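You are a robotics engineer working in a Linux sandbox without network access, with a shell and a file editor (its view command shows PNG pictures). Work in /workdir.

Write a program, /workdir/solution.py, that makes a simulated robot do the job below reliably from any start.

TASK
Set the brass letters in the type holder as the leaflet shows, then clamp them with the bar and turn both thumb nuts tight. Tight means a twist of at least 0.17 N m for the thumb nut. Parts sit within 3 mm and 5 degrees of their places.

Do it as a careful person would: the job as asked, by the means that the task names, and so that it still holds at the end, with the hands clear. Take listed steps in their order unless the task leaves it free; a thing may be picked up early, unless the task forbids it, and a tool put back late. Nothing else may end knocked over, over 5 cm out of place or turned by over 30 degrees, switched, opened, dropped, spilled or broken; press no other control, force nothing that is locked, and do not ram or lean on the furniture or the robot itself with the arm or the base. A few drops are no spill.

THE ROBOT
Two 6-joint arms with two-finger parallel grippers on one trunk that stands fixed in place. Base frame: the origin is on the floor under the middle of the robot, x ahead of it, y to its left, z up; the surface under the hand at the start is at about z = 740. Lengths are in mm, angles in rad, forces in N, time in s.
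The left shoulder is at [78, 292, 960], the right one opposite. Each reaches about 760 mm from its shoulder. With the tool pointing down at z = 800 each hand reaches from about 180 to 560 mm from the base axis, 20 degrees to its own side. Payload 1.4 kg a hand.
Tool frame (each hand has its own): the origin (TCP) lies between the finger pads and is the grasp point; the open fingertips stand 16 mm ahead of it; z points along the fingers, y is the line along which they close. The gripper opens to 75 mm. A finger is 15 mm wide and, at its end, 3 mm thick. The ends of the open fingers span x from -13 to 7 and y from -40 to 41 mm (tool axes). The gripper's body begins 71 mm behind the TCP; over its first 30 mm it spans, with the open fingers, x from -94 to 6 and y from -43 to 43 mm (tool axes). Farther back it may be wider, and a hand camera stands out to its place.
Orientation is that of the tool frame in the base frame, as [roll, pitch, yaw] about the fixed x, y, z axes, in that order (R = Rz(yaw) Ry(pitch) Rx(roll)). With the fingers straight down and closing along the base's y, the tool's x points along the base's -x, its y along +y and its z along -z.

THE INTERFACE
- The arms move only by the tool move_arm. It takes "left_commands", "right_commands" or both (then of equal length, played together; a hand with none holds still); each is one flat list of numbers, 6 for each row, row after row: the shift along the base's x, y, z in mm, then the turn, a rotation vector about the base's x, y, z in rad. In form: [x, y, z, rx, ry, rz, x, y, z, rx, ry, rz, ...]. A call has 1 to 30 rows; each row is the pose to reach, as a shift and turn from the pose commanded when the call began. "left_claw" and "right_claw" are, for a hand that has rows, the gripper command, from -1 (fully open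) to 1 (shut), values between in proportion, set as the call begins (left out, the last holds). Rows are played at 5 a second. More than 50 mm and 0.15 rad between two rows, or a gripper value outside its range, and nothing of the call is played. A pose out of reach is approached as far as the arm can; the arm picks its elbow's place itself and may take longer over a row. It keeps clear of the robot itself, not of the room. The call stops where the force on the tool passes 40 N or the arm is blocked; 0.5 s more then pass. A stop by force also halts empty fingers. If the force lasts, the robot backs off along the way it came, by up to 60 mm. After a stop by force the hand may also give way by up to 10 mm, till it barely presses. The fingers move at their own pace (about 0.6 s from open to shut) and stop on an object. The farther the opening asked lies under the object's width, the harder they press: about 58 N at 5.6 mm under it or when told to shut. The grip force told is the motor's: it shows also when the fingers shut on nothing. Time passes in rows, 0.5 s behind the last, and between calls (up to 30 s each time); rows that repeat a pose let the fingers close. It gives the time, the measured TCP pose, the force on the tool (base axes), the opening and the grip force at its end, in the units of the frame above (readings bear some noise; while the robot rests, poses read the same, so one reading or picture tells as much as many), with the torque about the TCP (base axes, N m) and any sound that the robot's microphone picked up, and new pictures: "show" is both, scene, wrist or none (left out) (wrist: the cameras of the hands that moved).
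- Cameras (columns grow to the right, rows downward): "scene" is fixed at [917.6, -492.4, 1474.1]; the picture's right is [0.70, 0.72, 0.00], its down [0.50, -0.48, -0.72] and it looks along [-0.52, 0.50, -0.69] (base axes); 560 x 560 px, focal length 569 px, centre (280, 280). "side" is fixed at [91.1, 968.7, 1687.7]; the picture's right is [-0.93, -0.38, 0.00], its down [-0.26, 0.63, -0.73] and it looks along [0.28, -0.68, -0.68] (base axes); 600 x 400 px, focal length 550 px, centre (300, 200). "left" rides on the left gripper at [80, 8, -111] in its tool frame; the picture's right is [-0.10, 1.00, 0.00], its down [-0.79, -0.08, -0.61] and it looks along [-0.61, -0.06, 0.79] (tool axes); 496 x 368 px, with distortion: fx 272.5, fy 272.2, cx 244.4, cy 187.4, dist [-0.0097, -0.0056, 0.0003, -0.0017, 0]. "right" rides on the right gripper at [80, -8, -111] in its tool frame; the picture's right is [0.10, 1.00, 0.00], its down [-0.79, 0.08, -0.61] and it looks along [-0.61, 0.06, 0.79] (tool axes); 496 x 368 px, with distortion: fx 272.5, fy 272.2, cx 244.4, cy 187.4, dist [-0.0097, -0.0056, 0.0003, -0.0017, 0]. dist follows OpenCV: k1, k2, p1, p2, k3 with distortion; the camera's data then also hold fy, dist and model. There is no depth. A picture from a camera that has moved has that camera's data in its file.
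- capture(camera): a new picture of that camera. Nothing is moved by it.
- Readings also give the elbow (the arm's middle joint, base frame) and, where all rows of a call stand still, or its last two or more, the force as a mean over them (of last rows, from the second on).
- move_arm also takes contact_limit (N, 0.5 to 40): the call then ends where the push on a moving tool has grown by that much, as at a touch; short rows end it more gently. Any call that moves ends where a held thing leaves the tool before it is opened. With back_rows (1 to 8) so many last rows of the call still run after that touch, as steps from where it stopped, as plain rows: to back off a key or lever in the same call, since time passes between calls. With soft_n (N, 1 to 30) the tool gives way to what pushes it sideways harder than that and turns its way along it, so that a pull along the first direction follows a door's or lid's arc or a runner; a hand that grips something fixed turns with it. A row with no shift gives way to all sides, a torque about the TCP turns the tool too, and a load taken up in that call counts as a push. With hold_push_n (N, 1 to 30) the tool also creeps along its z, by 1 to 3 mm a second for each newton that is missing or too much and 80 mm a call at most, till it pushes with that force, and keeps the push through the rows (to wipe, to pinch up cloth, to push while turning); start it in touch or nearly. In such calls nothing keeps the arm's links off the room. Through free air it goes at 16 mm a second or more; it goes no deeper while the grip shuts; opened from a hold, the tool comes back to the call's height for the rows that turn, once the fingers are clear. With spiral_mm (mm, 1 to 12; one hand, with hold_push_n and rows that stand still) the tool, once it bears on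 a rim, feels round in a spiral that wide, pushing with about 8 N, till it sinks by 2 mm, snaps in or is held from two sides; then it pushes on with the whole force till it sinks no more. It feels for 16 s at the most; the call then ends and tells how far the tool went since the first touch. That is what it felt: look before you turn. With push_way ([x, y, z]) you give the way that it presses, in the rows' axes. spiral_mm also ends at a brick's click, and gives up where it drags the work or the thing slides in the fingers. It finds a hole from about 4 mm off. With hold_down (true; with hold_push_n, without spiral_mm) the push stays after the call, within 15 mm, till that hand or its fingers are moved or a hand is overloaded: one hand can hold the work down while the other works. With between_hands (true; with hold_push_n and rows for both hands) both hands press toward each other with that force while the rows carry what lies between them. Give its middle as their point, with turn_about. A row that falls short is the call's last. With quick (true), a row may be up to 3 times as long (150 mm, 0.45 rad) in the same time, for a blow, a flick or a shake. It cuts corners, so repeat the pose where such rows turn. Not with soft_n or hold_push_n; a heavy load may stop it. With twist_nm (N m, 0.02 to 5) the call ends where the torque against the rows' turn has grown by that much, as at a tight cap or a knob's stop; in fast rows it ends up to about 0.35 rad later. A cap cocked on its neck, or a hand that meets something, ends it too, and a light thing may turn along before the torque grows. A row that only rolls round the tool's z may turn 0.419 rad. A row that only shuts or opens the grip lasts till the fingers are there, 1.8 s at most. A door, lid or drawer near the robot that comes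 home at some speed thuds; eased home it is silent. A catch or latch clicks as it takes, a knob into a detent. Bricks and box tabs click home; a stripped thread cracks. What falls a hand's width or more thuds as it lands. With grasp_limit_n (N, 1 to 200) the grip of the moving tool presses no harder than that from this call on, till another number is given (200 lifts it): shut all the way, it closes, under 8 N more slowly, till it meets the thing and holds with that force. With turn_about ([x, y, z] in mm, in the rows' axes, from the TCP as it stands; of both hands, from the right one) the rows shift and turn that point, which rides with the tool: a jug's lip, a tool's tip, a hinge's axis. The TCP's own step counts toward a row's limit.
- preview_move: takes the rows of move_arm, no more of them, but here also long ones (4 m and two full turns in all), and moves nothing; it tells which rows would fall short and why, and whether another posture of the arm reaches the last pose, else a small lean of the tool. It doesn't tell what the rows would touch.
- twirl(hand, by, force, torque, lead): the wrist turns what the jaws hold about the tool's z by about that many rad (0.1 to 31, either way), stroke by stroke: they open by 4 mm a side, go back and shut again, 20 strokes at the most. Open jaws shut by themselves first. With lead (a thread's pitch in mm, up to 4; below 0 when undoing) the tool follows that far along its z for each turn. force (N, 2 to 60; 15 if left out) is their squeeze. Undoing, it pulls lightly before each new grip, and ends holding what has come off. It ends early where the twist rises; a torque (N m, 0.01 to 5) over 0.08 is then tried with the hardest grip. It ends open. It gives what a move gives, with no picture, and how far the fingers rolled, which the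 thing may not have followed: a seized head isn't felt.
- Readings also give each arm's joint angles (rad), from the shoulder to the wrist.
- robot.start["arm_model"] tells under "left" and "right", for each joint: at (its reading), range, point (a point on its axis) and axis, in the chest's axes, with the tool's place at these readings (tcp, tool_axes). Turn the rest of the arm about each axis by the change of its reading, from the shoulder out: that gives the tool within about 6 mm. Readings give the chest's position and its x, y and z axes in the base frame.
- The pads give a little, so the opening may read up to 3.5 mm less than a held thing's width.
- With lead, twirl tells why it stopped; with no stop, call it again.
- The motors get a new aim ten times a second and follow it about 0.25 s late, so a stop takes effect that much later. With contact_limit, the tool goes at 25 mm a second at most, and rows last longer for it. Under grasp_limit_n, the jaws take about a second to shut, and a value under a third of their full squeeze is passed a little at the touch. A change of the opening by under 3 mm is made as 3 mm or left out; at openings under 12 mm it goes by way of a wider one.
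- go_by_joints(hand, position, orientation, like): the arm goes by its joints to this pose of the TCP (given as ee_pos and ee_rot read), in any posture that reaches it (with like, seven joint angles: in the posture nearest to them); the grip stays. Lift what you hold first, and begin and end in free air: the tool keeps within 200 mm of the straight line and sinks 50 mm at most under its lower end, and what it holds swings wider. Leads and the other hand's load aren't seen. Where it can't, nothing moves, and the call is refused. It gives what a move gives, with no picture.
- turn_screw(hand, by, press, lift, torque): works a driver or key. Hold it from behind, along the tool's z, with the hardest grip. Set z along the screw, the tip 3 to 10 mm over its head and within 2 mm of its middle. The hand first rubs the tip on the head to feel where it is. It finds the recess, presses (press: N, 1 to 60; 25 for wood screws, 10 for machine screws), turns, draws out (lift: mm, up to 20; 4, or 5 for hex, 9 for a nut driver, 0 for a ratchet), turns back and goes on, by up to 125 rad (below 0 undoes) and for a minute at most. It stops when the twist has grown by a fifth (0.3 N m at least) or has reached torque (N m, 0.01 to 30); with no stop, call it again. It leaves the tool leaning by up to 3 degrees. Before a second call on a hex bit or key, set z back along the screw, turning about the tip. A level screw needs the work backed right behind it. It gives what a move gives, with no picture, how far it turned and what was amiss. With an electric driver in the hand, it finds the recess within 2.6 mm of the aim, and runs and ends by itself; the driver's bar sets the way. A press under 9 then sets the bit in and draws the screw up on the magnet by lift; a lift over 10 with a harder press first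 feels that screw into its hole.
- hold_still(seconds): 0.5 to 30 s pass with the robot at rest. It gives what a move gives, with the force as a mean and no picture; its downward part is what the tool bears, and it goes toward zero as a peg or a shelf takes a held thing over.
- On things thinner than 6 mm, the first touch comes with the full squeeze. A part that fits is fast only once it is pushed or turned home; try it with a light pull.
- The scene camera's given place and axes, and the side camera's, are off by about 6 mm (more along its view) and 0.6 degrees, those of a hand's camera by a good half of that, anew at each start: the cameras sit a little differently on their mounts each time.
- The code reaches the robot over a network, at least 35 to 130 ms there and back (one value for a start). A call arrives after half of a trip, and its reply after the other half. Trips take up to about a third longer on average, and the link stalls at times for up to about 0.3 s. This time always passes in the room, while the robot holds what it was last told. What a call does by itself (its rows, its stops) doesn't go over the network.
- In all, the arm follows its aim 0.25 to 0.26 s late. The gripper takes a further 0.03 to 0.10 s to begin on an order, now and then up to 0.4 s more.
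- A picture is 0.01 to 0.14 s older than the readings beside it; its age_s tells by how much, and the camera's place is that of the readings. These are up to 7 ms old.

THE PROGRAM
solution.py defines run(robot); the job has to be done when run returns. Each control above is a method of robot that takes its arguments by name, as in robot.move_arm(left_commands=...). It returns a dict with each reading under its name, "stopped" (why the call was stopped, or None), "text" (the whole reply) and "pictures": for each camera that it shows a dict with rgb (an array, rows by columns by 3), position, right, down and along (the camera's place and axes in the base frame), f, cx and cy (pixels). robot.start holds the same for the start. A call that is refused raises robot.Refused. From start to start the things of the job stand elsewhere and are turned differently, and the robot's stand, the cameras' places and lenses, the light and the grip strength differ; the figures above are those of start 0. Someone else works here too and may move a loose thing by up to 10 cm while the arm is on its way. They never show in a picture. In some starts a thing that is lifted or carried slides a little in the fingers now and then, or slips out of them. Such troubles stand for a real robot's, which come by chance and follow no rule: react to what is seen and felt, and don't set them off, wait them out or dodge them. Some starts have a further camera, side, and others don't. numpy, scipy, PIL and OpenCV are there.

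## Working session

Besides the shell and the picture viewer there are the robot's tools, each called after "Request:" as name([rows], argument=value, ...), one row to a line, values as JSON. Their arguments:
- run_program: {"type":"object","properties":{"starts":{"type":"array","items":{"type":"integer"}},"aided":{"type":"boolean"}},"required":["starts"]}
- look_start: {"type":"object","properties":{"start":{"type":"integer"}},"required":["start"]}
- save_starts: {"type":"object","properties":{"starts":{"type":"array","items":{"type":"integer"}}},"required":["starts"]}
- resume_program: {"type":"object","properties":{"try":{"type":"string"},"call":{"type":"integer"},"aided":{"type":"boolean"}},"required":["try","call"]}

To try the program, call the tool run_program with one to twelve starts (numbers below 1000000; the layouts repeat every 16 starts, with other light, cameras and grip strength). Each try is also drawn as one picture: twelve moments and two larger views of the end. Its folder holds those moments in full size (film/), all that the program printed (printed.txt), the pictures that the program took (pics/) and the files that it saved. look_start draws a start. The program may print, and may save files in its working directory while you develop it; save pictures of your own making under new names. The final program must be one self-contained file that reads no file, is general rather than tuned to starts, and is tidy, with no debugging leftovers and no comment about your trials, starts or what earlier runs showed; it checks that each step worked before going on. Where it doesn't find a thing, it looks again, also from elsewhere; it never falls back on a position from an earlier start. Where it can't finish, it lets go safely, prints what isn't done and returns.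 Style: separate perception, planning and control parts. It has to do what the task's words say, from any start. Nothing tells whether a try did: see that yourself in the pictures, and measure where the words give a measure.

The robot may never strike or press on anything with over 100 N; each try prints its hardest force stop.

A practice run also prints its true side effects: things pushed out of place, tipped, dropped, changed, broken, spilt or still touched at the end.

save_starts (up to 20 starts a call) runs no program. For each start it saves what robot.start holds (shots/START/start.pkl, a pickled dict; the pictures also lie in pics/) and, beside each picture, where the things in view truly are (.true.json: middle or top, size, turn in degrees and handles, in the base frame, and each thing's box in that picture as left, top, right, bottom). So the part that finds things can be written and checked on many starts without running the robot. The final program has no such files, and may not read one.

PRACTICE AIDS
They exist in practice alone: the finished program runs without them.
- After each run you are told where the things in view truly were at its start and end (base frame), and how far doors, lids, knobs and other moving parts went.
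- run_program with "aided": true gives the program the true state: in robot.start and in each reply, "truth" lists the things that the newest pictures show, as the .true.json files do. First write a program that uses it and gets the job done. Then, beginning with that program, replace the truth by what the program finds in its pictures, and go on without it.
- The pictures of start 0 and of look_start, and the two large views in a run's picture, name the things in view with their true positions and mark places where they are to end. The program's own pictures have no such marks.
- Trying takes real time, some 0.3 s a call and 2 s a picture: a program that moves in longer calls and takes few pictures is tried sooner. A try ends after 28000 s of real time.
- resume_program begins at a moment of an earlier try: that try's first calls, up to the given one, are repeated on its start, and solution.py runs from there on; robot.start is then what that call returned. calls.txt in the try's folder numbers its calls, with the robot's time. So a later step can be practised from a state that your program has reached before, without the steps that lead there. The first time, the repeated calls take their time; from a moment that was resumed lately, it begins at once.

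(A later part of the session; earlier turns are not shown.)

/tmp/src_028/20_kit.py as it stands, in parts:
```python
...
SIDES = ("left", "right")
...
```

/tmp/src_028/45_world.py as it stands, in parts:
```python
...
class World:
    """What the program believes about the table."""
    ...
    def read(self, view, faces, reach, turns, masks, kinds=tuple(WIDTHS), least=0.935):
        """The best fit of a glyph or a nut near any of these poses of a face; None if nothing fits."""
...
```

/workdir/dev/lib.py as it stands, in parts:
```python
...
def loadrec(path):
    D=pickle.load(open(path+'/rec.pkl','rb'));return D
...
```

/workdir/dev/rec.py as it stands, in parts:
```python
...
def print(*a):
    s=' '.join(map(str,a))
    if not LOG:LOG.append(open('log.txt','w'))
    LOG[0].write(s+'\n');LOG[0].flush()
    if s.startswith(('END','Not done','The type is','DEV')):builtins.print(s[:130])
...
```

```bash
cd /workdir && cat src/60_grasp.py src/55_route.py; cat sm.sh lg.sh tl.sh
```

```text
# ======================================================================================
# Planning: grasps, and putting a part down on the way to take it anew
# ======================================================================================

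LIFT = 46.0  # parts are approached and left straight upward, by this much
TIPPED = 15 * DEG  # a block let go at this tilt falls flat
SLOT_TILT = 10  # degrees: a block enters its slot with one edge of its foot first
MARGINS = ((2.5, 12.0), (0.0, 8.0))  # clearance, and opening beyond the part's width: as a rule, and at a pinch


def pad_points(step, low):
    """Points on the inner face of a finger."""
    points = grid(np.arange(6, -25, -step), [0], np.arange(15, low, -step))
    return points[points[:, 0] > np.interp(points[:, 2], *FLARE)]


def pinches(height, rise, pitches):
    """Tool poses that take a flat thing at the origin from above, the fingers ending at a rise; and their costs."""
    tools = pointing_down(0 * Z, 0.0, np.multiply(pitches, DEG))
    pad = carry(tools, pad_points(1.0, 0))
    lowest = pad[..., 2].min(1) - 1
    bearing = pad[..., 2] - lowest[:, None] < height - rise
    middle = (pad[..., 0] * bearing).sum(1) / bearing.sum(1)
    return shifted(tools, np.c_[-middle, 0 * middle, rise - lowest]), (35 / bearing.sum(1)) ** 2


NUT_PINCHES = pinches(NUT_HEIGHT, 2.7, range(-90, 91, 10))
BAR_PINCHES = pinches(BAR_HEIGHT, 1.2, range(-55, 56, 5))


@lru_cache(maxsize=None)
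def grasps_of(kind):
    """Ways to hold a part: tool poses in its frame, the widths between the pads, and their costs."""
    if kind not in WIDTHS:
        (ways, effort), yaws = (BAR_PINCHES, (-90, 90)) if kind == "bar" else (NUT_PINCHES, range(0, 360, 15))
        tools = (spin(Z, np.multiply(yaws, DEG))[:, None] @ ways).reshape(-1, 4, 4)
        return tools, np.full(len(tools), 2 * SHAPES[kind].corners[:, 0].max()), np.tile(effort, len(yaws))
    frames = [(pose(19 * Z, np.pi / 2 * Z), BODY_DEPTH), (pose(18 * Z), WIDTHS[kind]),
              (pose(TYPE_HEIGHT / 2 * Z, np.pi / 2 * X), TYPE_HEIGHT)]
    flip, pitch, aside, deeper = grid((0, np.pi), range(-180, 180, 10), (-5, 0, 5), (-4, 0)).T
    ways = pointing_down(0 * Z, flip, pitch * DEG) @ pose(np.c_[aside, 0 * aside, deeper - TIP])
    tools = np.concatenate([frame @ ways for frame, _ in frames])
    widths = np.repeat([width for _, width in frames], len(ways))
    pad = carry(tools, pad_points(2.0, -12))
    area = 4 * np.any([((pad > low) & (pad < high)).all(-1) for low, high in SHAPES[kind].boxes], 0).sum(1)
    on_foot = ((pad[..., 2] < FOOT_HEIGHT + 3) & (abs(pad[..., 1]) < WIDTHS[kind] / 2 + 3)).any(1)
    keep = (area > 60) & ~(on_foot & (abs(tools[:, 0, 1]) > 0.5))
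    return tools[keep], widths[keep], (45 / area[keep]) ** 2 + 0.15 * abs(tools[keep, 2, 1])


def strain(calibration, side, tools):
    """How awkward tool poses are for an arm; infinite where it cannot take them."""
    q = calibration.joints(side, tools)
    slack = calibration.chains[side].slack(q)
    stretch = np.nan_to_num(q[..., 2]) - 0.24
    cost = 0.4 * np.exp(-np.maximum(slack, 0) / 0.12) + 0.6 * np.exp(-np.maximum(stretch - 0.2, 0) / 0.2)
    return np.where((slack > 0.07) & (stretch > 0.24), cost, np.inf)


def standoff(tools):
    """Where a hand comes from and goes back to: straight up, but along its fingers close to the robot's plate."""
    back = tools[..., :3, 2] / tools[..., 2:3, 2]
    return shifted(tools, LIFT * np.where(tools[..., :1, 3] < 220, back, Z))


def grasp_costs(world, thing, places, least, play, ways=None, rise=1.0):
    """The cost of each grasp with each arm, for a part at each of these poses and up to this share of the standoff."""
    grasps, widths = (ways or grasps_of(thing.kind))[:2]
    space, walls = world.space([thing]), Space(robot_solids(world.chains))
    tools = np.asarray(places)[:, None] @ grasps
    costs = np.full((len(tools), len(SIDES), len(grasps)), np.inf)
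    at, which = np.nonzero(tools[..., 2, 2] < -np.cos(57 * DEG))
    tools = np.array([tools[at, which], (1 - rise) * tools[at, which] + rise * standoff(tools[at, which])])
    strains = np.array([strain(world.calibration, side, tools).max(0) for side in SIDES]).T
    for width in set(widths):
        some = (widths[which] == width) & np.isfinite(strains).any(1)
        if some.any():
            low, high = tools[:, some]
            room = np.minimum(space.room(low, width + play), walls.room(high, width + play))
            cost = 0.5 * np.exp(-np.maximum(room, 0) / 3) + 0.25 * np.arccos(np.minimum(-low[:, 2, 2], 1)) ** 2
            costs[at[some], :, which[some]] = strains[some] + np.where(room > least, cost, np.inf)[:, None]
    return costs


def free_spots(world, thing):
    """Points on the table or a tray with room round them, near each arm and between both."""
    spots = grid(np.arange(255, 480, 20), np.arange(-420, 421, 20), [TABLE])
    spots = spots[carry(inv(world.holder), spots)[:, 0] > -195]
    room = np.full(len(spots), 90.0)
    for index, half in enumerate((HOLDER_HALF, TRAY_HALF, TRAY_HALF)):
        depth = depth_in(spots, box(world.calibration.fixture(index), (*np.negative(half), -200), (*half, 200)))
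        room = np.minimum(room, abs(depth) + 20 if index else depth)
        spots[depth < 0, 2] = FELT
    for solid in world.space([thing]).solids:
        if TABLE + 12 < corners(solid)[:, 2].max() < CRUISE:
            room = np.minimum(room, depth_in(spots + 8 * Z, solid))
    chosen = []
    for anchor in ((300, 0), (340, 0), (350, 200), (350, -200)):
        apart = np.min([norm(spots - spot) for spot in chosen + [0 * Z]], 0)
        merit = np.where((room > 45) & (apart > 50), room - 0.3 * norm(spots[:, :2] - anchor), -np.inf)
        if np.isfinite(merit.max()):
            chosen.append(spots[np.argmax(merit)])
    return chosen


def releases(thing):
    """The tilts at which a part can be let go on its way; one that is turned over may fall the last bit."""
    rest = int(np.argmax(RESTS[:, 2, :3] @ thing.pose[2, :3]))
    if thing.kind == "nut" and not thing.upright:
        return spin(unit(np.cross(thing.pose[2, :3], Z)), np.array([0, 40, 140, 180]) * DEG)
    if rest == 0:
        return RESTS[:1]
    if rest == 5:
        return pose(turn=[(np.pi / 2 + TIPPED) * X, (LEAN + TIPPED) * Y, np.pi * X, TIPPED * X, TIPPED * Y, 0 * X])
    return np.array([RESTS[rest], spin(unit(gap(RESTS[rest], RESTS[0])[3:]), TIPPED), RESTS[0]])


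def stopovers(world, thing, rests):
    """Poses of a part with these tilts on the free spots."""
    turns = (spin(Z, np.arange(0, 360, 20 if thing.kind in WIDTHS else 30) * DEG)[:, None] @ rests).reshape(-1, 4, 4)
    return np.reshape([resting(thing.kind, turns, spot, spot[2]) for spot in free_spots(world, thing)], (-1, 4, 4))


@dataclass
class Move:
    """One pick and place, and the cost of the whole way of which it is the first step."""

    thing: Thing
    side: str
    grasp: np.ndarray
    width: float
    play: float
    target: np.ndarray
    last: bool
    cost: float


def plan_move(world, thing, goals, goal_costs):
    """The first move of the cheapest way to bring a part to one of its goal poses; None if there is none."""
    grasps, widths, effort = grasps_of(thing.kind)
    for penalty, (least, play) in enumerate(MARGINS):
        taking = grasp_costs(world, thing, [thing.pose], least, play)[0] + 1 + effort + penalty
        for side, grasp in thing.barred:
            taking[SIDES.index(side), norm(gap(grasps, grasp)[:, 3:]) < 5 * DEG] = np.inf
        places, ending = goals, goal_costs
        if np.isfinite(taking.min()) and (taking + ending).min() > 2.6 + penalty and thing.kind != "bar":
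            stops = stopovers(world, thing, releases(thing))
            costs = grasp_costs(world, thing, stops, least + 1, play)
            places = np.concatenate([goals, stops])
            for _ in range(3):
                onward = (costs + 1 + effort + ending.min(0)).min((1, 2))
                ending = np.concatenate([goal_costs, costs + onward[:, None, None]])
        total = taking + ending
        place, arm, k = np.unravel_index(np.argmin(total), total.shape)
        if np.isfinite(total.min()):
            return Move(thing, SIDES[arm], grasps[k], widths[k], play, places[place], place < len(goals), total.min())
    return None


def plan_aside(world, side, thing, hold, width):
    """For each free spot a pose in which a held part can be let go there, the best first; at a pinch a little higher."""
    stops = np.concatenate([shifted(stopovers(world, thing, releases(thing)), drop * Z) for drop in (0, 3, 7)])
    costs = grasp_costs(world, thing, stops, 0.5, 8.0, (inv(hold)[None], np.array([width])))[:, SIDES.index(side), 0]
    costs += 1 - abs(stops[:, 2, 2]) + norm(stops[:, :3, 3] - thing.middle) / 1000 + np.repeat([0, 1, 2], len(stops) // 3)
    chosen = []
    for k in np.argsort(costs):
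        if np.isfinite(costs[k]) and all(norm((stops[k] - other)[:2, 3]) > 35 for other in chosen):
            chosen.append(stops[k])
    return chosen


def plan_away(world, thing):
    """The next move toward standing a part upright on a free spot, where it is easy to see and to take."""
    goals = stopovers(world, thing, RESTS[:1] if thing.kind in WIDTHS else releases(thing))
    return plan_move(world, thing, goals, grasp_costs(world, thing, goals, 2.0, 9.0))


def plan_search(world, centre):
    """Points from above which the whole table is seen, the nearest to a centre first."""
    spots = carry(world.holder, grid(np.arange(-170, 200, 120), np.arange(-480, 481, 160), [20]))
    spots = spots[world.on_table(spots) & (spots[:, 0] > 200)]
    return [centre * (1, 1, 0) + (TABLE + 20) * Z, *spots[np.argsort(norm(spots - centre))]]


def slot_places(word, side, half):
    """The letters of a word, each with its pose in the holder when its row is closed up."""
    ends = np.cumsum([WIDTHS[letter] for letter in word]) - half
    x = side * (SLOT_INNER + SLOT_OUTER) / 2
    return [(letter, pose((x, end - WIDTHS[letter] / 2, FLOOR))) for letter, end in zip(word, ends)]


def in_slot(world, goal, x, y, z, tilt=0.0, away=0.0):
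    """A block's pose near its goal: shifted, its top leaning toward the robot and away from its neighbour."""
    axes = world.holder[:3, :3]
    return nudge(goal, np.r_[axes @ (x, y, z), axes @ (-away * DEG, -tilt * DEG, 0)])


def letter_costs(world, thing, goals, least):
    """The cost of each grasp for setting a block, held by its front and back with the fingers off its neighbours."""
    costs = np.maximum(grasp_costs(world, thing, goals, least, 0.0, rise=0.3),
                       grasp_costs(world, thing, in_slot(world, goals, 0, 3, RAIL - FLOOR, SLOT_TILT), least - 0.7, 0.0))
    return np.where(abs(grasps_of(thing.kind)[0][:, 0, 1]) < 0.5, np.inf, costs)


def plan_letter(world, thing, place):
    """The next move toward setting a block in its slot; at a pinch a finger may graze its neighbour."""
    goals = world.holder @ place @ spin(Z, np.array([0, np.pi][:1 + (thing.kind in "OI")]))
    moves = (plan_move(world, thing, goals, letter_costs(world, thing, goals, least)) for least in (1.2, -0.5))
    return next(filter(None, moves), None)


# ======================================================================================
# Planning: the bar and the nuts
# ======================================================================================

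BAR_DROP = 2.5  # the fingers do not fit between the rows, so the bar is let go this far over the studs


def plan_bar(world, bar):
    """The move that brings the bar, held at its middle, over the studs."""
    goals = world.holder @ pose((STUD_TOP + BAR_DROP) * Z) @ spin(Z, np.array([0, np.pi]))
    return plan_move(world, bar, goals, grasp_costs(world, bar, goals, 0.5, 8.0))


def plan_bar_end(world, bar, end):
    """A move that takes the bar beyond the rows, by the hole over one stud, and brings it down."""
    ways, widths, effort = grasps_of("bar")
    hole, goal = STUDS[end], world.holder @ pose(BAR_SEAT * Z)
    spots = np.outer([0.86, 0.9, 0.95, 1.0], hole) + 0.8 * Z
    grasps = (pose(spots)[:, None] @ ways).reshape(-1, 4, 4)
    effort = (effort + norm(spots - hole)[:, None] / 200).ravel()
    costs = grasp_costs(world, bar, [bar.pose, goal], 0.3, 8.0, (grasps, np.resize(widths, len(grasps)))).max(0) + effort
    for side, grasp in bar.barred:
        costs[SIDES.index(side), norm(gap(grasps, grasp)[:, 3:]) < 3 * DEG] += 1
    arm, k = np.unravel_index(np.argmin(costs), costs.shape)
    return Move(bar, SIDES[arm], grasps[k], widths[0], 8.0, goal, True, costs[arm, k]) if np.isfinite(costs.min()) else None


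class Groping:
    """Keeps count of where a hole has been felt for, as shifts from where the stud's tip is thought to be."""

    SPOTS = grid(np.arange(-6, 6.1, 0.5), np.arange(-6, 6.1, 0.5), [0])
    SINK = 2.3  # a touch that ends this far under the highest one has found the hole

    def __init__(self):
        self.touches = []  # where each began and ended
        self.strays = []  # by how much each landing missed its aim

    @property
    def top(self):
        return max(end[2] for _, end in self.touches)

    def _covered(self, start, ends):
        """How surely the hole would have sunk on at each spot, in going from a start to each of some ends."""
        spots, ways = self.SPOTS - start * (1, 1, 0), (ends - start)[..., None, :] * (1, 1, 0)
        share = np.clip((spots * ways).sum(-1) / (norm(ways) ** 2 + 1e-6), 0, 1)
        return 0.85 * np.exp(-norm(spots - share[..., None] * ways) ** 2)

    def _chances(self):
        near = lambda point: np.exp(-norm(self.SPOTS - point * (1, 1, 0)) / 1.3)
        return near(0 * Z) * np.prod([near(end) if end[2] < self.top - self.SINK else 1 - self._covered(start, end)
                                      for start, end in self.touches], 0)

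    def landing(self):
        """Where to aim next from above. The first landing is beside the hole, and tells the height of the tip."""
        if not self.strays:
            return 4.0 * X
        return self.SPOTS[np.argmax(self._chances())] - np.sum(self.strays, 0) / (len(self.strays) + 0.3) + self.top * Z

    def sweep(self, start):
        """Where to slide next."""
        gain = self._covered(start, self.SPOTS) @ self._chances() / (norm(self.SPOTS - start * (1, 1, 0)) + 8)
        return self.SPOTS[np.argmax(gain)] + self.top * Z

    def sank(self, start, end):
        """Take note of a touch that went from a start to an end. Tells whether the hole has sunk on."""
        self.touches.append((start, end))
        return end[2] < self.top - self.SINK


@dataclass
class Stroke:
    """A clockwise turn of a nut on its stud: the hold, the yaw at which it begins, and its angle."""

    side: str
    stud: np.ndarray
    pinch: np.ndarray
    yaw: float
    angle: float
    cost: float

    def tool(self, height, turned=0.0):
        """The tool's pose with the nut's underside at this height over the holder's base."""
        return shifted(self.stud, np.multiply.outer(height, Z)) @ spin(Z, self.yaw - np.asarray(turned)) @ self.pinch


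def plan_strokes(world, end, without):
    """For each arm, and each way to pinch a nut, the longest stroke on a stud."""
    stud, step = world.holder @ pose(STUDS[end]), 10 * DEG
    ways, effort = NUT_PINCHES
    heights = pose(np.outer([CLAMPED + 1, STUD_TOP], Z))
    tools = stud @ heights[:, None, None] @ spin(Z, -step * np.arange(36)) @ ways[:, None]
    upright = ways[:, 2, 2] < -np.cos(45 * DEG)
    free = np.zeros(tools.shape[1:3], bool)
    free[upright] = world.space(without).room(tools[:, upright], 2 * NUT_RADIUS + 10).min(0) > 1.5
    strokes = []
    for side in SIDES:
        costs = np.where(free, strain(world.calibration, side, tools).max(0), np.inf)
        starts = strain(world.calibration, side, standoff(tools[1]))
        worst = np.maximum.accumulate([np.roll(costs, -k, 1) for k in range(19)])[3:]
        worst = np.maximum(worst, starts) + 9 / np.arange(3, 19)[:, None, None]
        best = [np.unravel_index(np.argmin(worst[:, way]), worst[:, way].shape) for way in range(len(ways))]
        strokes.append([Stroke(side, stud, ways[way], -step * first, step * (steps + 3),
                               worst[steps, way, first] + effort[way] + 1 + ways[way, 2, 2])
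                        for way, (steps, first) in enumerate(best)])
    return strokes


def plan_nut(world, nut, end):
    """The next move toward having a nut in the fingers at the start of a stroke, and that stroke."""
    strokes, grasps = plan_strokes(world, end, [nut]), grasps_of("nut")[0]
    costs = np.array([np.resize([stroke.cost for stroke in row], len(grasps)) for row in strokes])
    move = plan_move(world, nut, strokes[0][0].stud[None], (costs - min(costs.min(), 9))[None])
    if not move:
        return None, None
    row = strokes[SIDES.index(move.side)]
    return move, row[np.argmin(norm(gap(grasps, move.grasp))) % len(row)]
def joint_line(a, b, step=0.085):
    """Joint path from a to b that starts and ends gently."""
    count = int(np.max(abs(b - a) * [1.3, 1.3, 1.1, 0.8, 0.8, 0.7]) / step * 1.3) + 3
    t = np.arange(1, count + 1) / count
    return a + np.outer(0.4 * t + 0.6 * t * t * (3 - 2 * t), b - a)


def plan_route(calibration, side, space, balls, start, goal):
    """Joint paths from start to goal that keep clear of everything, the best first."""
    chain = calibration.chains[side]
    ends = calibration.tool(side, np.array([start, goal]))
    ways = [[]]
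    for shift in ((0, 0, 35), (0, 0, 80), (45, 0, 30), (80, 0, 70)):
        lifted = calibration.joints(side, shifted(ends, shift))
        lifted = [q for q in lifted if chain.slack(q) > 0.03]
        ways += [[q] for q in lifted] + [lifted]
    for azimuth in (start[0], (start[0] + goal[0]) / 2, goal[0]):
        middle = np.array([azimuth, 0.15, 1.65, 1.15, 0, (start[5] + goal[5]) / 2])
        ways += [way[:1] + [middle] + way[1:] for way in ways[:13:3]]
    needed = min(14.0, space.clearance(ends, balls).min() - 0.5)
    for way in ways:
        stops = [start, *way, goal]
        path = np.vstack([joint_line(a, b) for a, b in zip(stops, stops[1:])])
        tools = calibration.tool(side, path)
        from_ends = norm(tools[:, None, :3, 3] - ends[:, :3, 3]).min(1)
        if (space.clearance(tools, balls) >= np.minimum(needed + 0.25 * np.maximum(from_ends - 15, 0), 16.0)).all():
            yield path


def plan_vantage(calibration, side, space, balls, q, target, distance, sight=-Z, yaw=None):
    """Joint angles from which the camera sees a target well, looking along `sight` if it can; best first."""
    chain, mount = calibration.chains[side], calibration.mount(side)
    yaws, pitches, rolls = (grid(np.arange(-180, 180, 15), np.arange(-45, 46, 10), np.arange(-45, 46, 15)) * DEG).T
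    tools = pointing_down((0, 0, 0), yaws, pitches) @ spin(X, rolls)
    ray = unit(np.array([-0.33, 0, 1]))
    tools[:, :3, 3] = target - tools[:, :3, :3] @ (mount[:3, 3] + distance * ray)
    joints = calibration.joints(side, tools)
    cost = np.arccos(np.clip(tools[:, :3, :3] @ ray @ sight, -1, 1)) + 0.06 * np.nan_to_num(norm(joints - q))
    if yaw is not None:
        cost += 0.5 * abs(np.angle(np.exp(1j * (yaws - yaw))))
    order = [k for k in np.argsort(cost) if chain.slack(joints[k]) > 0.1 and joints[k, 2] > 0.55][:150]
    if not order:
        return []
    low = (carry(tools[order], balls[:, :3])[..., 2] - balls[:, 3]).min(1)
    beam = np.c_[mount[:3, 3] + np.outer(np.arange(20, distance - 45, 10), ray), np.zeros(len(np.arange(20, distance - 45, 10)))]
    clear = (space.clearance(tools[order], balls) > 15) & (space.clearance(tools[order], beam) > 6)
    return joints[order][clear & (low > CRUISE - 8)]


#!/bin/bash
# sm.sh RUNPREFIX: one summary per start
for d in runs/$1_start*; do echo "== $d $(grep -c '^  pick' $d/log.txt) picks, $(grep -c '^  inspect' $d/log.txt) inspects, $(grep -c '^  search' $d/log.txt) searches, $(grep -c 'lower_bar' $d/log.txt) lowers, $(grep -c 'sank' $d/log.txt) touches, $(grep -c 'make_room' $d/log.txt) make_room; $(grep '^END' $d/log.txt | cut -c1-32)"; grep -h "^Trying\|^BUG\|SOUND\|STOPPED\|REFUSED\|Not done\|DEV" $d/log.txt | cut -c1-110 | sort | uniq -c | sort -rn | head -8; done
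#!/bin/bash
# compact log: lg.sh run_dir
grep -v "^       " runs/$1/log.txt | awk '!/look #/' | sed -E 's/^  (recover|search) .*\[/  \1 [/; s/ cost [0-9.]+//; s/  \[t([0-9]+) c([0-9]+)\]/ @\1/; s/^ +//' | cut -c1-110 | awk '/^stands/&&/True/{next}{printf "%s%s", $0, (/^pick/||/^Trying/||/^recover/||/^inspect/)?"; ":"\n"}'
#!/bin/bash
# tl.sh RUN [lines]: log from the bar on, without repeats
awk '/pick bar|seek_bar/{f=1} f' runs/$1/log.txt | grep -v "^     turn" | cut -c1-150 | head -${2:-90}
```

```bash
cd /workdir && cat > /tmp/seat.py <<'E'
import re,glob,sys,numpy as np
rows=[]
for d in sorted(glob.glob('/workdir/runs/%s_start*'%sys.argv[1])):
    L=open(d+'/log.txt').read().split('\n')
    for i,l in enumerate(L):
        if l.startswith('  seat'):
            j=i+1;tr=[];st=[]
            while j<len(L) and not re.match(r'  [a-zA-Z]|Trying|END',L[j]):
                if L[j].startswith('       '):tr.append(L[j])
                if 'stands' in L[j]:st.append('True' in L[j])
                j+=1
            num=lambda s:[float(x) for x in re.findall(r'-?\d+\.?\d*',s)][:6]
            if len(tr)>2:rows.append((d[-7:],l.split()[1],num(tr[-3]),num(tr[-2]),num(tr[-1]),any(st),len(tr)))
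ok=np.array([r[2]+r[3]+r[4] for r in rows if r[5]])
np.set_printoptions(precision=1,suppress=True,linewidth=170)
print(len(ok),'ok');print(np.percentile(ok,[0,2,10,50,90,98,100],axis=0))
for r in rows:
    if not r[5]:print(r)
E
python /tmp/seat.py 028; python /tmp/seat.py 026
```

```text
112 ok
[[-2.7 -3.4 -1.6 -3.5 -8.3 -0.4 -2.7 -5.8 -0.5 -0.8 -0.7 -0.7 -4.3 -5.8 -4.1 -0.9 -0.8 -0.7]
 [-2.5 -3.1 -1.  -3.3 -8.3 -0.3 -2.5 -5.6  0.1 -0.6 -0.6 -0.5 -4.2 -5.  -3.2 -0.8 -0.6 -0.6]
 [-1.8 -1.7 -0.5 -2.  -2.9 -0.2 -1.9 -4.1  0.5 -0.5 -0.4 -0.4 -3.3 -4.  -2.5 -0.7 -0.4 -0.4]
 [-0.9  8.8  0.7  0.1 -2.3  0.  -1.  -2.4  2.6 -0.2  0.  -0.1 -0.6 -2.2 -1.6 -0.3  0.1 -0.2]
 [ 0.3 11.   2.5  0.3 -2.1  0.3  0.1 -1.   4.6  0.1  0.2  0.1  1.7 -0.7 -0.5  0.   0.4  0.1]
 [ 0.9 11.9  3.7  0.5 -1.9  0.4  1.  -0.4  6.   0.3  0.4  0.2  2.9 -0.2  1.3  0.2  0.6  0.1]
 [ 1.2 12.1  4.1  0.6 -1.8  0.5  1.8  1.1  6.9  0.4  0.5  0.3  3.5  1.1  6.2  0.3  0.7  0.2]]
('start10', 'I', [-3.7, 9.2, 3.7, -0.1, -1.5, 0.0], [-5.2, -1.5, 4.0, -0.5, 0.8, 0.1], [-6.0, -0.7, 3.5, -0.4, 0.9, 0.0], False, 5)
('start11', 'A', [-1.3, 9.2, 0.4, 0.1, -2.5, -0.1], [2.5, -21.0, 12.7, -3.9, -1.2, -1.4], [-7.4, -18.6, 7.8, -2.8, 0.1, -1.8], False, 5)
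('start14', 'E', [0.4, 8.5, 1.2, 0.3, -2.3, -0.1], [3.4, -3.3, 5.9, -0.5, -0.5, -0.0], [6.2, -2.6, 5.6, -0.4, -1.1, -0.1], False, 5)
68 ok
[[-2.5 -4.1 -1.5 -3.5 -8.3 -0.6 -2.2 -5.6 -0.9 -0.9 -0.9 -0.5 -4.3 -5.5 -3.6 -0.9 -0.9 -0.7]
 [-1.8 -3.9 -1.  -2.1 -2.9 -0.5 -1.8 -5.5 -0.2 -0.8 -0.7 -0.4 -3.  -5.2 -3.4 -0.8 -0.7 -0.7]
 [-1.4 -2.3 -0.4 -1.7 -2.7 -0.2 -1.2 -4.3  0.2 -0.5 -0.4 -0.3 -2.5 -4.2 -2.8 -0.6 -0.5 -0.5]
 [-0.5  9.1  0.6  0.  -2.4  0.1 -0.3 -2.8  1.9 -0.2 -0.1 -0.2 -0.2 -3.  -1.8 -0.4 -0.1 -0.2]
 [ 0.6 10.6  2.   0.3 -2.1  0.3  1.2 -1.4  4.5  0.   0.2  0.   2.4 -1.1 -0.9 -0.2  0.5  0. ]
 [ 1.  11.   2.6  0.5 -1.9  0.5  1.5 -0.3  5.7  0.2  0.5  0.2  2.9  0.1 -0.1 -0.1  0.6  0.1]
 [ 1.1 11.5  3.7  0.5 -1.7  0.5  2.2 -0.1  6.9  0.4  0.6  0.2  3.5  0.4  6.5  0.   0.6  0.1]]
('_start9', 'A', [-2.2, 7.5, -0.5, 0.1, -2.3, 0.1], [2.2, -18.8, 15.1, -3.6, -1.5, -0.8], [-5.4, -16.0, 7.8, -2.8, -0.5, -1.6], False, 5)
```

```bash
cd /workdir && for r in runs/028_start*; do echo "$r: $(grep 'bar end' $r/log.txt | awk '{printf "%s/%s%s ", $(NF-2), $NF, ($4=="None"?"X":"")}')"; done; ./tl.sh 028_start20 400 | grep -v "^       \|look #\|sank" | cut -c1-130 | head -70
```

```text
runs/028_start10: 1.39/0.93 1.53/0.95 1.19/0.88 1.37/0.91 
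runs/028_start11: 1.41/0.93 1.53/0.91 1.21/0.91 1.23/0.91 
runs/028_start12: 1.57/0.96 1.54/0.97 1.17/0.88 1.22/0.92 
runs/028_start13: 1.39/0.91 1.36/0.78 1.19/0.85 1.32/0.93 
runs/028_start14: 1.47/0.94 1.62/0.94 1.18/0.92 1.26/0.87 
runs/028_start15: 1.07/0.86 1.35/0.89 0.95/0.70X 1.10/0.78 0.08/0.16X 0.51/0.47X 1.11/0.80 0.98/0.81X 1.19/0.88 1.21/0.92 1.08/0.69X 0.76/0.52X 1.27/0.87 1.08/0.81 1.06/0.85 1.07/0.89 
runs/028_start20: 1.26/0.95 1.55/0.94 0.92/0.72X 1.13/0.71X 1.22/0.92 1.00/0.78 1.11/0.77 0.99/0.85X 1.30/0.90 1.09/0.85 1.08/0.90 1.11/0.82 1.23/0.93 1.10/0.86 1.06/0.79 1.02/0.75 
runs/028_start25: 1.49/0.95 1.58/0.96 1.16/0.87 1.30/0.94 
  pick bar(506,-372,760) right w21 cost 2.1 last  [t1243 c660]
  lay_bar   [t1258 c669]
     bar end #134 None 0.92 0.42 0.72
     bar end #134 None 1.13 0.51 0.71
     locate_bar False [-0.6 -0.  40.5 -0.5 -0.  39.6] [538.2  -7.  784. ]
  seek_bar   [t1313 c696]
     bar end #145 [ 537.2 -122.3  775.3] 1.22 0.57 0.92
     bar end #145 [539.8 101.5 775. ] 1.00 0.45 0.78
     locate_bar True [-0.8 -2.8 37.   0.5 -2.8 37. ] [538.5  -9.8 781. ]
  lower_bar_end 0  [t1427 c739]
  pick bar(539,-10,781) right w21 cost 0.4 last  [t1427 c739]
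Trying again: the right hand did not get hold of the bar.
  recover F!(542,218,763) P!(411,284,763) nut(560,-266,753) nut(628,-301,753) lump?(516,167,753) bar(539,-10,781)  [t1452 c751]
     preview: right hand would fall short: row 1, 2, 4 (row 1: joint 4 at  ... (row 1: joint 4 at its end (1 is at the shoulder); 
     preview: right hand would fall short: row 1, 2, 4, 5, 6 (row 1: joint ... (row 1: joint 4 at its end (1 is at the shoulder); 
     preview: right hand would fall short: row 1, 2, 4, 5, 6 (row 1: joint ... (row 1: joint 4 at its end (1 is at the shoulder); 
     preview: right hand would fall short: row 1, 2, 4 (row 1: joint 4 at  ... (row 1: joint 4 at its end (1 is at the shoulder); 
     preview: right hand would fall short: row 1 (row 1: joint 4 at its en ... (row 1: joint 4 at its end (1 is at the shoulder); 
     preview: right hand would fall short: row 1 (row 1: joint 4 at its en ... (row 1: joint 4 at its end (1 is at the shoulder); 
     preview: right hand would fall short: row 1 (row 1: joint 4 at its en ... (row 1: joint 4 at its end (1 is at the shoulder); 
     preview: right hand would fall short: row 1, 2, 5, 6 (row 1: joint 4  ... (row 1: joint 4 at its end (1 is at the shoulder); 
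     preview: right hand would fall short: row 1 (row 1: joint 4 at its en ... (row 1: joint 4 at its end (1 is at the shoulder); 
     preview: right hand would fall short: row 1 (row 1: joint 4 at its en ... (row 1: joint 4 at its end (1 is at the shoulder); 
     preview: right hand would fall short: row 1 (row 1: joint 4 at its en ... (row 1: joint 4 at its end (1 is at the shoulder); 
     preview: right hand would fall short: row 1 (row 1: joint 4 at its en ... (row 1: joint 4 at its end (1 is at the shoulder); 
     preview: right hand would fall short: row 1, 2, 5, 6 (row 1: joint 4  ... (row 1: joint 4 at its end (1 is at the shoulder); 
     preview: right hand would fall short: row 1, 2, 5, 6 (row 1: joint 4  ... (row 1: joint 4 at its end (1 is at the shoulder); 
     preview: right hand would fall short: row 1, 2 (row 1: joint 4 at its ... (row 1: joint 4 at its end (1 is at the shoulder); 
     preview: right hand would fall short: row 1, 2 (row 1: joint 4 at its ... (row 1: joint 4 at its end (1 is at the shoulder); 
     preview: right hand would fall short: row 1, 2 (row 1: joint 4 at its ... (row 1: joint 4 at its end (1 is at the shoulder); 
     preview: right hand would fall short: row 1, 2, 3, 4, 5, 6, 7 (row 1: ... (row 1: joint 4 at its end (1 is at the shoulder); 
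     preview: right hand would fall short: row 1, 2, 3, 4, 5, 6, 7 (row 1: ... (row 1: joint 4 at its end (1 is at the shoulder); 
     preview: right hand would fall short: row 1, 2 (row 1: joint 4 at its ... (row 1: joint 4 at its end (1 is at the shoulder); 
     preview: right hand would fall short: row 1 (row 1: joint 4 at its en ... (row 1: joint 4 at its end (1 is at the shoulder); 
     preview: right hand would fall short: row 1 (row 1: joint 4 at its en ... (row 1: joint 4 at its end (1 is at the shoulder); 
     preview: right hand would fall short: row 1 (row 1: joint 4 at its en ... (row 1: joint 4 at its end (1 is at the shoulder); 
     preview: right hand would fall short: row 1, 2 (row 1: joint 4 at its ... (row 1: joint 4 at its end (1 is at the shoulder); 
     preview: right hand would fall short: row 1 (row 1: joint 4 at its en ... (row 1: joint 4 at its end (1 is at the shoulder); 
     preview: right hand would fall short: row 1 (row 1: joint 4 at its en ... (row 1: joint 4 at its end (1 is at the shoulder); 
     preview: right hand would fall short: row 1 (row 1: joint 4 at its en ... (row 1: joint 4 at its end (1 is at the shoulder); 
     preview: right hand would fall short: row 1 (row 1: joint 4 at its en ... (row 1: joint 4 at its end (1 is at the shoulder); 
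     preview: right hand would fall short: row 1, 2, 5 (row 1: joint 4 at  ... (row 1: joint 4 at its end (1 is at the shoulder); 
     preview: right hand would fall short: row 1, 2, 3, 4, 5, 6 (row 1: jo ... (row 1: joint 4 at its end (1 is at the shoulder); 
     preview: right hand would fall short: row 1, 2, 3, 4, 5, 6 (row 1: jo ... (row 1: joint 4 at its end (1 is at the shoulder); 
     preview: right hand would fall short: row 1, 2, 5 (row 1: joint 4 at  ... (row 1: joint 4 at its end (1 is at the shoulder); 
     preview: right hand would fall short: row 1, 3, 4 (row 1: joint 4 at  ... (row 1: joint 4 at its end (1 is at the shoulder); 
     preview: right hand would fall short: row 1, 3, 4, 5, 6, 7, 8, 9, 10, ... (row 1: joint 4 at its end (1 is at the shoulder); 
     preview: right hand would fall short: row 1, 3, 4, 5, 6, 7, 8, 9, 10, ... (row 1: joint 4 at its end (1 is at the shoulder); 
     preview: right hand would fall short: row 1, 3, 4 (row 1: joint 4 at  ... (row 1: joint 4 at its end (1 is at the shoulder); 
     preview: right hand would fall short: row 1 (row 1: joint 4 at its en ... (row 1: joint 4 at its end (1 is at the shoulder); 
     preview: right hand would fall short: row 1 (row 1: joint 4 at its en ... (row 1: joint 4 at its end (1 is at the shoulder); 
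     preview: right hand would fall short: row 1 (row 1: joint 4 at its en ... (row 1: joint 4 at its end (1 is at the shoulder); 
     preview: right hand would fall short: row 1, 2 (row 1: joint 4 at its ... (row 1: joint 4 at its end (1 is at the shoulder); 
     preview: right hand would fall short: row 1 (row 1: joint 4 at its en ... (row 1: joint 4 at its end (1 is at the shoulder); 
     preview: right hand would fall short: row 1 (row 1: joint 4 at its en ... (row 1: joint 4 at its end (1 is at the shoulder); 
     preview: right hand would fall short: row 1 (row 1: joint 4 at its en ... (row 1: joint 4 at its end (1 is at the shoulder); 
     preview: right hand would fall short: row 1, 2, 5, 6 (row 1: joint 4  ... (row 1: joint 4 at its end (1 is at the shoulder); 
     preview: right hand would fall short: row 1, 2 (row 1: joint 4 at its ... (row 1: joint 4 at its end (1 is at the shoulder); 
     preview: right hand would fall short: row 1 (row 1: joint 4 at its en ... (row 1: joint 4 at its end (1 is at the shoulder); 
     preview: right hand would fall short: row 1 (row 1: joint 4 at its en ... (row 1: joint 4 at its end (1 is at the shoulder); 
     preview: right hand would fall short: row 1 (row 1: joint 4 at its en ... (row 1: joint 4 at its end (1 is at the shoulder); 
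     preview: right hand would fall short: row 1, 2, 3, 4, 5 (row 1: joint ... (row 1: joint 4 at its end (1 is at the shoulder); 
     preview: right hand would fall short: row 1, 2, 3, 4, 5, 6 (row 1: jo ... (row 1: joint 4 at its end (1 is at the shoulder); 
     preview: right hand would fall short: row 1, 2, 3, 4, 5, 6 (row 1: jo ... (row 1: joint 4 at its end (1 is at the shoulder); 
     preview: right hand would fall short: row 1, 2, 3, 4, 5 (row 1: joint ... (row 1: joint 4 at its end (1 is at the shoulder); 
     preview: right hand would fall short: row 1, 2, 4, 5 (row 1: joint 4  ... (row 1: joint 4 at its end (1 is at the shoulder); 
     preview: right hand would fall short: row 1, 2, 3, 4, 5, 6 (row 1: jo ... (row 1: joint 4 at its end (1 is at the shoulder); 
     preview: right hand would fall short: row 1, 2, 3, 4, 5, 6 (row 1: jo ... (row 1: joint 4 at its end (1 is at the shoulder); 
     preview: right hand would fall short: row 1, 2, 4, 5 (row 1: joint 4  ... (row 1: joint 4 at its end (1 is at the shoulder); 
Trying again: the right arm finds no way to its rest.
```

```bash
cd /workdir && cat q4.py; python q4.py 028_start20 690 760 2>&1 | cut -c1-150 | tail -50; sed -n 738,756p runs/028_start20/calls.txt | cut -c1-200
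```

```text
from dev.lib import *
run=sys.argv[1];lo,hi=int(sys.argv[2]),int(sys.argv[3])
D=loadrec('runs/'+run);w=World(D['start']);SAG=Hand.SAG
for c in sorted(D['states']):
    if lo<=c<=hi:
        S=pickle.loads(D['states'][c]);s=''
        for side in SIDES:
            h=S['hands'][side];ch=w.chains[side];g=gap(ch.tool(h['q']+SAG),h['aim'])
            s+=' | %s off %s %s st %s'%(side[0],g[:3].round(0),(g[3:]/DEG).round(0),h['stickiness'].round(1)) if side in S['job']['out'] else ''
        print(c,s)
696  | l off [-1. -0. -4.] [ 0.  1. -0.] st [1.3 1.2 1.4 1.5 1.2 1.3]
725  | r off [-1. -1.  2.] [-0.  0.  0.] st [1.5 1.1 1.4 1.5 1.2 1.4]
754  | r off [2. 0. 7.] [-0.  1. -0.] st [1.5 1.  1.4 1.4 1.2 1.5]
738 1426.9 s move_arm
739 1427.0 s capture
740 1427.2 s preview_move
741 1432.0 s move_arm
742 1432.1 s preview_move
743 1437.9 s move_arm
744 1438.0 s capture
745 1438.2 s preview_move
746 1439.9 s move_arm
747 1442.3 s move_arm
748 1445.9 s move_arm
749 1447.9 s move_arm
750 1449.9 s move_arm
751 1451.9 s move_arm
752 1453.1 s move_arm
753 1455.1 s move_arm
754 1455.2 s capture
755 1455.4 s preview_move
756 1458.0 s move_arm
```

```bash
cd /workdir && sed -n 75,156p src/10_base.py; python - <<'E'
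from dev.lib import *
D=loadrec('runs/028_start20');w=World(D['start'])
print(w.chains['right'].limits.round(2).T)
for c in sorted(D['states']):
    if 720<c<1300:
        S=pickle.loads(D['states'][c]);print(c,[(s[0],S['hands'][s]['q'].round(2).tolist(),S['hands'][s]['aim_known']) for s in S['job']['out']])
E
```

```text
def heading(v):
    return np.arctan2(v[..., 1], v[..., 0])


def grid(*axes):
    return np.stack(np.meshgrid(*axes, indexing="ij"), -1).reshape(-1, len(axes)).astype(float)


def lever(offset):
    """Matrices that give the motion of points at these offsets for a step of their body."""
    offset = np.asarray(offset, float)
    turned = np.swapaxes(np.cross(np.eye(3), offset[..., None, :]), -1, -2)
    return np.concatenate([np.broadcast_to(np.eye(3), turned.shape), turned], -1)


def pointing_down(at, yaw=0.0, pitch=0.0):
    """A tool pose: fingers down, turned by yaw, then leaning away from the camera by pitch."""
    return pose(at) @ spin(Z, yaw) @ spin(Y, np.pi - np.asarray(pitch))


class Chain:
    """Kinematics of one arm: a turning base, three links in a plane and a two-axis wrist."""

    LINKS = np.array([[20.0, 0, 0], [0, 0, 264], [-60, 0, 245], [0, 0, 74]])
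    TOOL = np.array([44.1, 0, 166.3])
    MASSES = np.array([0.7, 1.2, 0.95, 0.85, 0.4])  # kg at shoulder, elbow, wrist, its centre, tool

    def __init__(self, start, side):
        model = start["arm_model"][side]
        chest = np.array(start["chest position"], float)
        self.base = chest + [*model["point"][0][:2], model["point"][1][2]]
        self.limits = np.array(model["range"], float)[[0, 1, 3, 4, 5, 6]]
        self.limits[0] = -2.2, 2.2
        self.limits[4] -= np.pi / 2

    def frames(self, q):
        """Tool pose, and a point on the axis and the axis of each joint."""
        q = np.asarray(q, float)
        frame = pose(self.base) @ spin(Z, q[..., 0])
        points, axes = [frame[..., :3, 3]], [frame[..., :3, 2]]
        for joint, (link, axis) in enumerate(zip([*self.LINKS, 0 * Z], [Y, Y, Y, X, Z]), 1):
            frame = frame @ pose(link, np.multiply.outer(q[..., joint], axis))
            points.append(frame[..., :3, 3])
            axes.append(frame[..., :3, :3] @ axis)
        return frame @ pose(self.TOOL), np.stack(points, -2), np.stack(axes, -2)

    def tool(self, q):
        return self.frames(q)[0]

    def mechanics(self, q):
        """Tool pose, Jacobian, and the torques (N m) that the arm's weight puts on its joints."""
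        tool, points, axes = self.frames(q)
        reach = tool[..., None, :3, 3] - points
        jacobian = np.swapaxes(np.concatenate([np.cross(axes, reach), axes], -1), -1, -2)
        spots = np.concatenate([points[..., 1:5, :], carry(tool, [[-35, 0, -85]])], -2)
        arms = np.cross(axes[..., None, :], spots[..., None, :, :] - points[..., None, :])[..., 2]
        borne = np.arange(5) >= np.array([0, 0, 1, 2, 3, 4])[:, None]
        return tool, jacobian, -0.00981 * (arms * borne) @ self.MASSES

    def joints(self, tool):
        """Joint angles for tool poses; NaN where the arm is too short."""
        wrist = carry(tool, -self.TOOL) - self.base
        q1 = heading(wrist)
        rest = (spin(Z, -q1) @ tool)[..., :3, :3]
        pitch = np.arctan2(rest[..., 0, 2], rest[..., 2, 2]) % (2 * np.pi)
        q5 = -np.arcsin(np.clip(rest[..., 1, 2], -1, 1))
        q6 = np.arctan2(rest[..., 1, 0], rest[..., 1, 1])
        links = self.LINKS[:, 2] + 1j * self.LINKS[:, 0]
        span = wrist[..., 2] + 1j * norm(wrist[..., :2]) - links[0] - links[3] * np.exp(1j * pitch)
        upper, fore = abs(links[1]), abs(links[2])
        cosine = (abs(span) ** 2 - upper ** 2 - fore ** 2) / (2 * upper * fore)
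        bend = np.arccos(np.where(abs(cosine) < 1, cosine, np.nan))
        q2 = np.angle(span) - np.angle(upper + fore * np.exp(1j * bend))
        q3 = bend - np.angle(links[2])
        return np.stack([q1, q2, q3, pitch - q2 - q3, q5, q6], -1)

    def slack(self, q):
        """How far the joints are from their stops and the elbow from being stretched."""
        room = np.minimum(q - self.limits[:, 0], self.limits[:, 1] - q).min(-1)
        return np.nan_to_num(room, nan=-1.0)


[[-2.2  -1.54  0.03 -1.54 -1.54 -2.06]
 [ 2.2   2.06  3.05  1.54  1.54  2.06]]
725 [('r', [0.48, 0.77, 0.89, 1.31, 0.28, -1.44], np.True_)]
754 [('r', [0.25, 1.04, 0.75, 1.37, -0.1, 1.82], np.True_)]
815 [('r', [0.1, 1.34, 0.43, 1.49, -0.27, 1.39], np.True_)]
873 [('r', [0.1, 1.34, 0.43, 1.49, -0.27, 1.39], np.True_)]
917 [('r', [0.12, 1.34, 0.39, 1.51, -0.24, 1.3], np.True_)]
932 [('l', [-0.5, 1.19, 0.61, 1.13, -0.24, 0.0], np.True_)]
1050 [('l', [0.04, 0.86, 0.93, 0.91, -0.34, 1.48], np.True_)]
1116 [('l', [-0.22, 0.69, 1.04, 1.25, -0.3, 1.4], np.True_)]
1143 [('r', [0.25, 0.98, 0.93, 1.23, -0.1, 1.82], np.True_)]
1171 [('r', [0.22, 1.01, 0.87, 1.28, -0.18, 1.79], np.True_)]
1208 [('r', [0.26, 1.04, 0.86, 1.28, -0.1, 1.82], np.True_)]
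1222 [('l', [-0.23, 1.08, 0.8, 1.05, 0.13, -0.78], np.True_)]
1250 [('r', [0.34, 1.18, 0.54, 1.52, 0.15, 1.89], np.True_)]
1293 [('r', [0.34, 1.19, 0.57, 1.5, 0.16, 1.9], np.True_)]
```

```bash
cd /workdir && python - <<'E'
from dev.lib import *
import glob
for r in sorted(glob.glob('runs/028_start*')):
    D=loadrec(r);cs=sorted(D['states']);out=[]
    S=[pickle.loads(D['states'][c]) for c in cs[len(cs)//4:]]
    print(r[-7:],[np.mean([s['hands'][h]['stickiness'] for s in S],0).round(2).tolist() for h in SIDES])
    del D
E
./tl.sh 028_start20 900 | grep -v "^       \|look #\|sank\|preview" | cut -c1-130 | sed -n 14,120p
```

```text
start10 [[1.18, 1.14, 1.16, 1.41, 1.01, 1.29], [1.38, 1.25, 1.2, 1.11, 1.02, 1.22]]
start11 [[1.25, 1.12, 1.45, 1.28, 1.17, 1.14], [1.28, 1.23, 1.3, 1.25, 1.21, 1.38]]
start12 [[1.47, 1.06, 1.46, 1.2, 1.09, 1.43], [1.3, 1.16, 1.21, 1.24, 0.94, 1.19]]
start13 [[1.48, 1.06, 1.32, 1.16, 1.33, 1.2], [1.39, 1.19, 1.11, 1.35, 1.0, 1.31]]
start14 [[1.49, 1.07, 1.28, 1.37, 0.96, 1.34], [1.49, 1.1, 1.13, 1.28, 0.99, 1.19]]
start15 [[1.41, 1.15, 1.14, 1.33, 1.23, 1.32], [1.43, 1.17, 1.32, 1.07, 1.16, 1.43]]
start20 [[1.38, 1.14, 1.34, 1.34, 1.21, 1.32], [1.44, 1.09, 1.27, 1.42, 1.14, 1.44]]
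start25 [[1.4, 1.25, 1.26, 1.47, 1.11, 1.15], [1.14, 1.12, 1.32, 1.27, 1.15, 1.11]]
Trying again: the right arm finds no way to its rest.
  recover F!(542,218,763) P!(411,284,763) nut(560,-266,753) nut(628,-301,753) lump?(516,167,753) bar(539,-10,781)  [t1458 c813]
Trying again: the right arm finds no way to its rest.
  recover F!(542,218,763) P!(411,284,763) nut!(561,-266,753) nut(628,-301,753) lump?(516,167,753) bar(539,-10,781)  [t1464 c871]
Trying again: the right arm stopped: out of reach.
  recover F!(542,218,763) P!(411,284,763) nut!(561,-266,753) nut(628,-301,753) lump?(516,167,753) bar(539,-10,781)  [t1475 c904]
     bar end #155 [ 537.6 -121.9  774.7] 1.11 0.46 0.77
     bar end #155 None 0.99 0.47 0.85
     locate_bar False [-0.8 -2.8 37.   0.5 -2.8 37. ] [538.5  -9.8 781. ]
  seek_bar   [t1555 c932]
  seek_bar   [t1898 c1050]
     bar end #205 [ 537.4 -122.   775. ] 1.30 0.67 0.90
     bar end #205 [539.5 102.3 775.5] 1.09 0.54 0.85
     locate_bar True [-0.6 -2.5 37.   0.2 -2.5 37. ] [538.5  -9.5 781. ]
  lower_bar_end 0  [t2126 c1130]
  pick bar(538,-9,781) right w21 cost 0.4 last  [t2126 c1130]
Trying again: the right hand did not get hold of the bar.
  recover F!(542,218,763) P!(411,284,763) nut!(559,-266,753) nut(628,-301,753) lump?(565,-372,761) bar(538,-9,781)  [t2144 c1140]
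     bar end #211 [ 537.1 -121.8  775.4] 1.08 0.47 0.90
     bar end #211 [539.4 102.2 775.6] 1.11 0.53 0.82
     locate_bar True [-1.  -2.3 37.   0.2 -2.3 37. ] [538.2  -9.3 781. ]
  lower_bar_end 0  [t2174 c1158]
  pick bar(538,-9,781) right w21 cost 0.4 last  [t2174 c1158]
Trying again: the right hand did not get hold of the bar.
  recover F!(542,218,763) P!(411,284,763) nut!(559,-266,753) nut(628,-301,753) lump?(565,-372,761) bar(538,-9,781)  [t2194 c1168]
     bar end #217 [ 537.4 -121.7  775.2] 1.23 0.56 0.93
     bar end #217 [539.5 101.9 775.5] 1.10 0.53 0.86
     locate_bar True [-0.7 -2.2 37.   0.3 -2.2 37. ] [538.5  -9.2 781. ]
  lower_bar_end 0  [t2224 c1186]
  pick bar(538,-9,781) right w21 cost 0.4 last  [t2224 c1186]
     bar end #222 [ 538.2 -119.6  757.4] 1.06 0.62 0.79
     bar end #222 [539.7 104.6 756.4] 1.02 0.48 0.75
     locate_bar True [ 0.1 -0.1 19.   0.5 -0.1 19. ] [538.9  -7.1 763. ]
  pick nut!(559,-266,753) right w24 cost 1.5 last  [t2295 c1222]
  start_nut right 180  [t2320 c1234]
     nut_height 32.9
     nut_height 27.9
     nut_height 29.2
     pull_tight 0.27 read 0.08 0.05 0.02 0.27 0.32 tilt 10 angle 180
     nut_height 27.5
  pick nut(628,-301,753) right w24 cost 3.1 last  [t2599 c1336]
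  start_nut right 60  [t2614 c1345]
     is_caught False
     nut_height 32.5
     nut_height 29.4
     nut_height 28.4
     pull_tight 0.05 read 0.00 -0.01 0.03 0.04 -0.01 0.02 -0.03 0.04 -0.01 0.03 -0.01 0.05 0.06 0.02 tilt 20 angle 140
     nut_height 28.7
     nut_height 26.1
     STOPPED stopped in row 19 (left hand): the held thing left the tool; the commanded pose is now the measured one
Trying again: the left arm stopped: stopped in row 19 (left hand): the held thing left the tool; the commanded pose is now the mea
  recover F!(542,218,763) P!(411,284,763) lump?(574,-388,761)  [t2960 c1497]
     nut_height 26.6
     pull_tight 0.26 read -0.01 0.02 -0.03 0.04 -0.01 0.03 -0.01 0.05 0.06 0.02 0.01 0.01 0.01 0.27 tilt 20 angle 140
     nut_height 26.5
     nut_height 26.9
     STOPPED stopped in row 27 (right hand): the held thing left the tool; the commanded pose is now the measured one
Trying again: the right arm stopped: stopped in row 27 (right hand): the held thing left the tool; the commanded pose is now the m
  recover F!(542,218,763) P!(411,284,763) lump?(574,-388,761)  [t3040 c1534]
     nut_height 27.4
Trying again: the nut is not between the fingers.
  recover F!(542,218,763) P!(411,284,763) lump?(574,-388,761)  [t3072 c1547]
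     nut_height 25.9
Trying again: the nut is not between the fingers.
  recover F!(542,218,763) P!(411,284,763) lump?(574,-388,761)  [t3085 c1556]
     nut_height 27.0
     pull_tight 0.38 read -0.01 0.03 -0.01 0.05 0.06 0.02 0.01 0.01 0.01 0.27 0.02 0.00 0.02 0.39 tilt 10 angle 180
     nut_height 26.8
The type is set and clamped.
END t3134 call 1582 mishaps 13 rows ['ORRAVEL', 'ATELIER'] F!(542,218,763) P!(411,284,763) lump?(574,-388,761)
```

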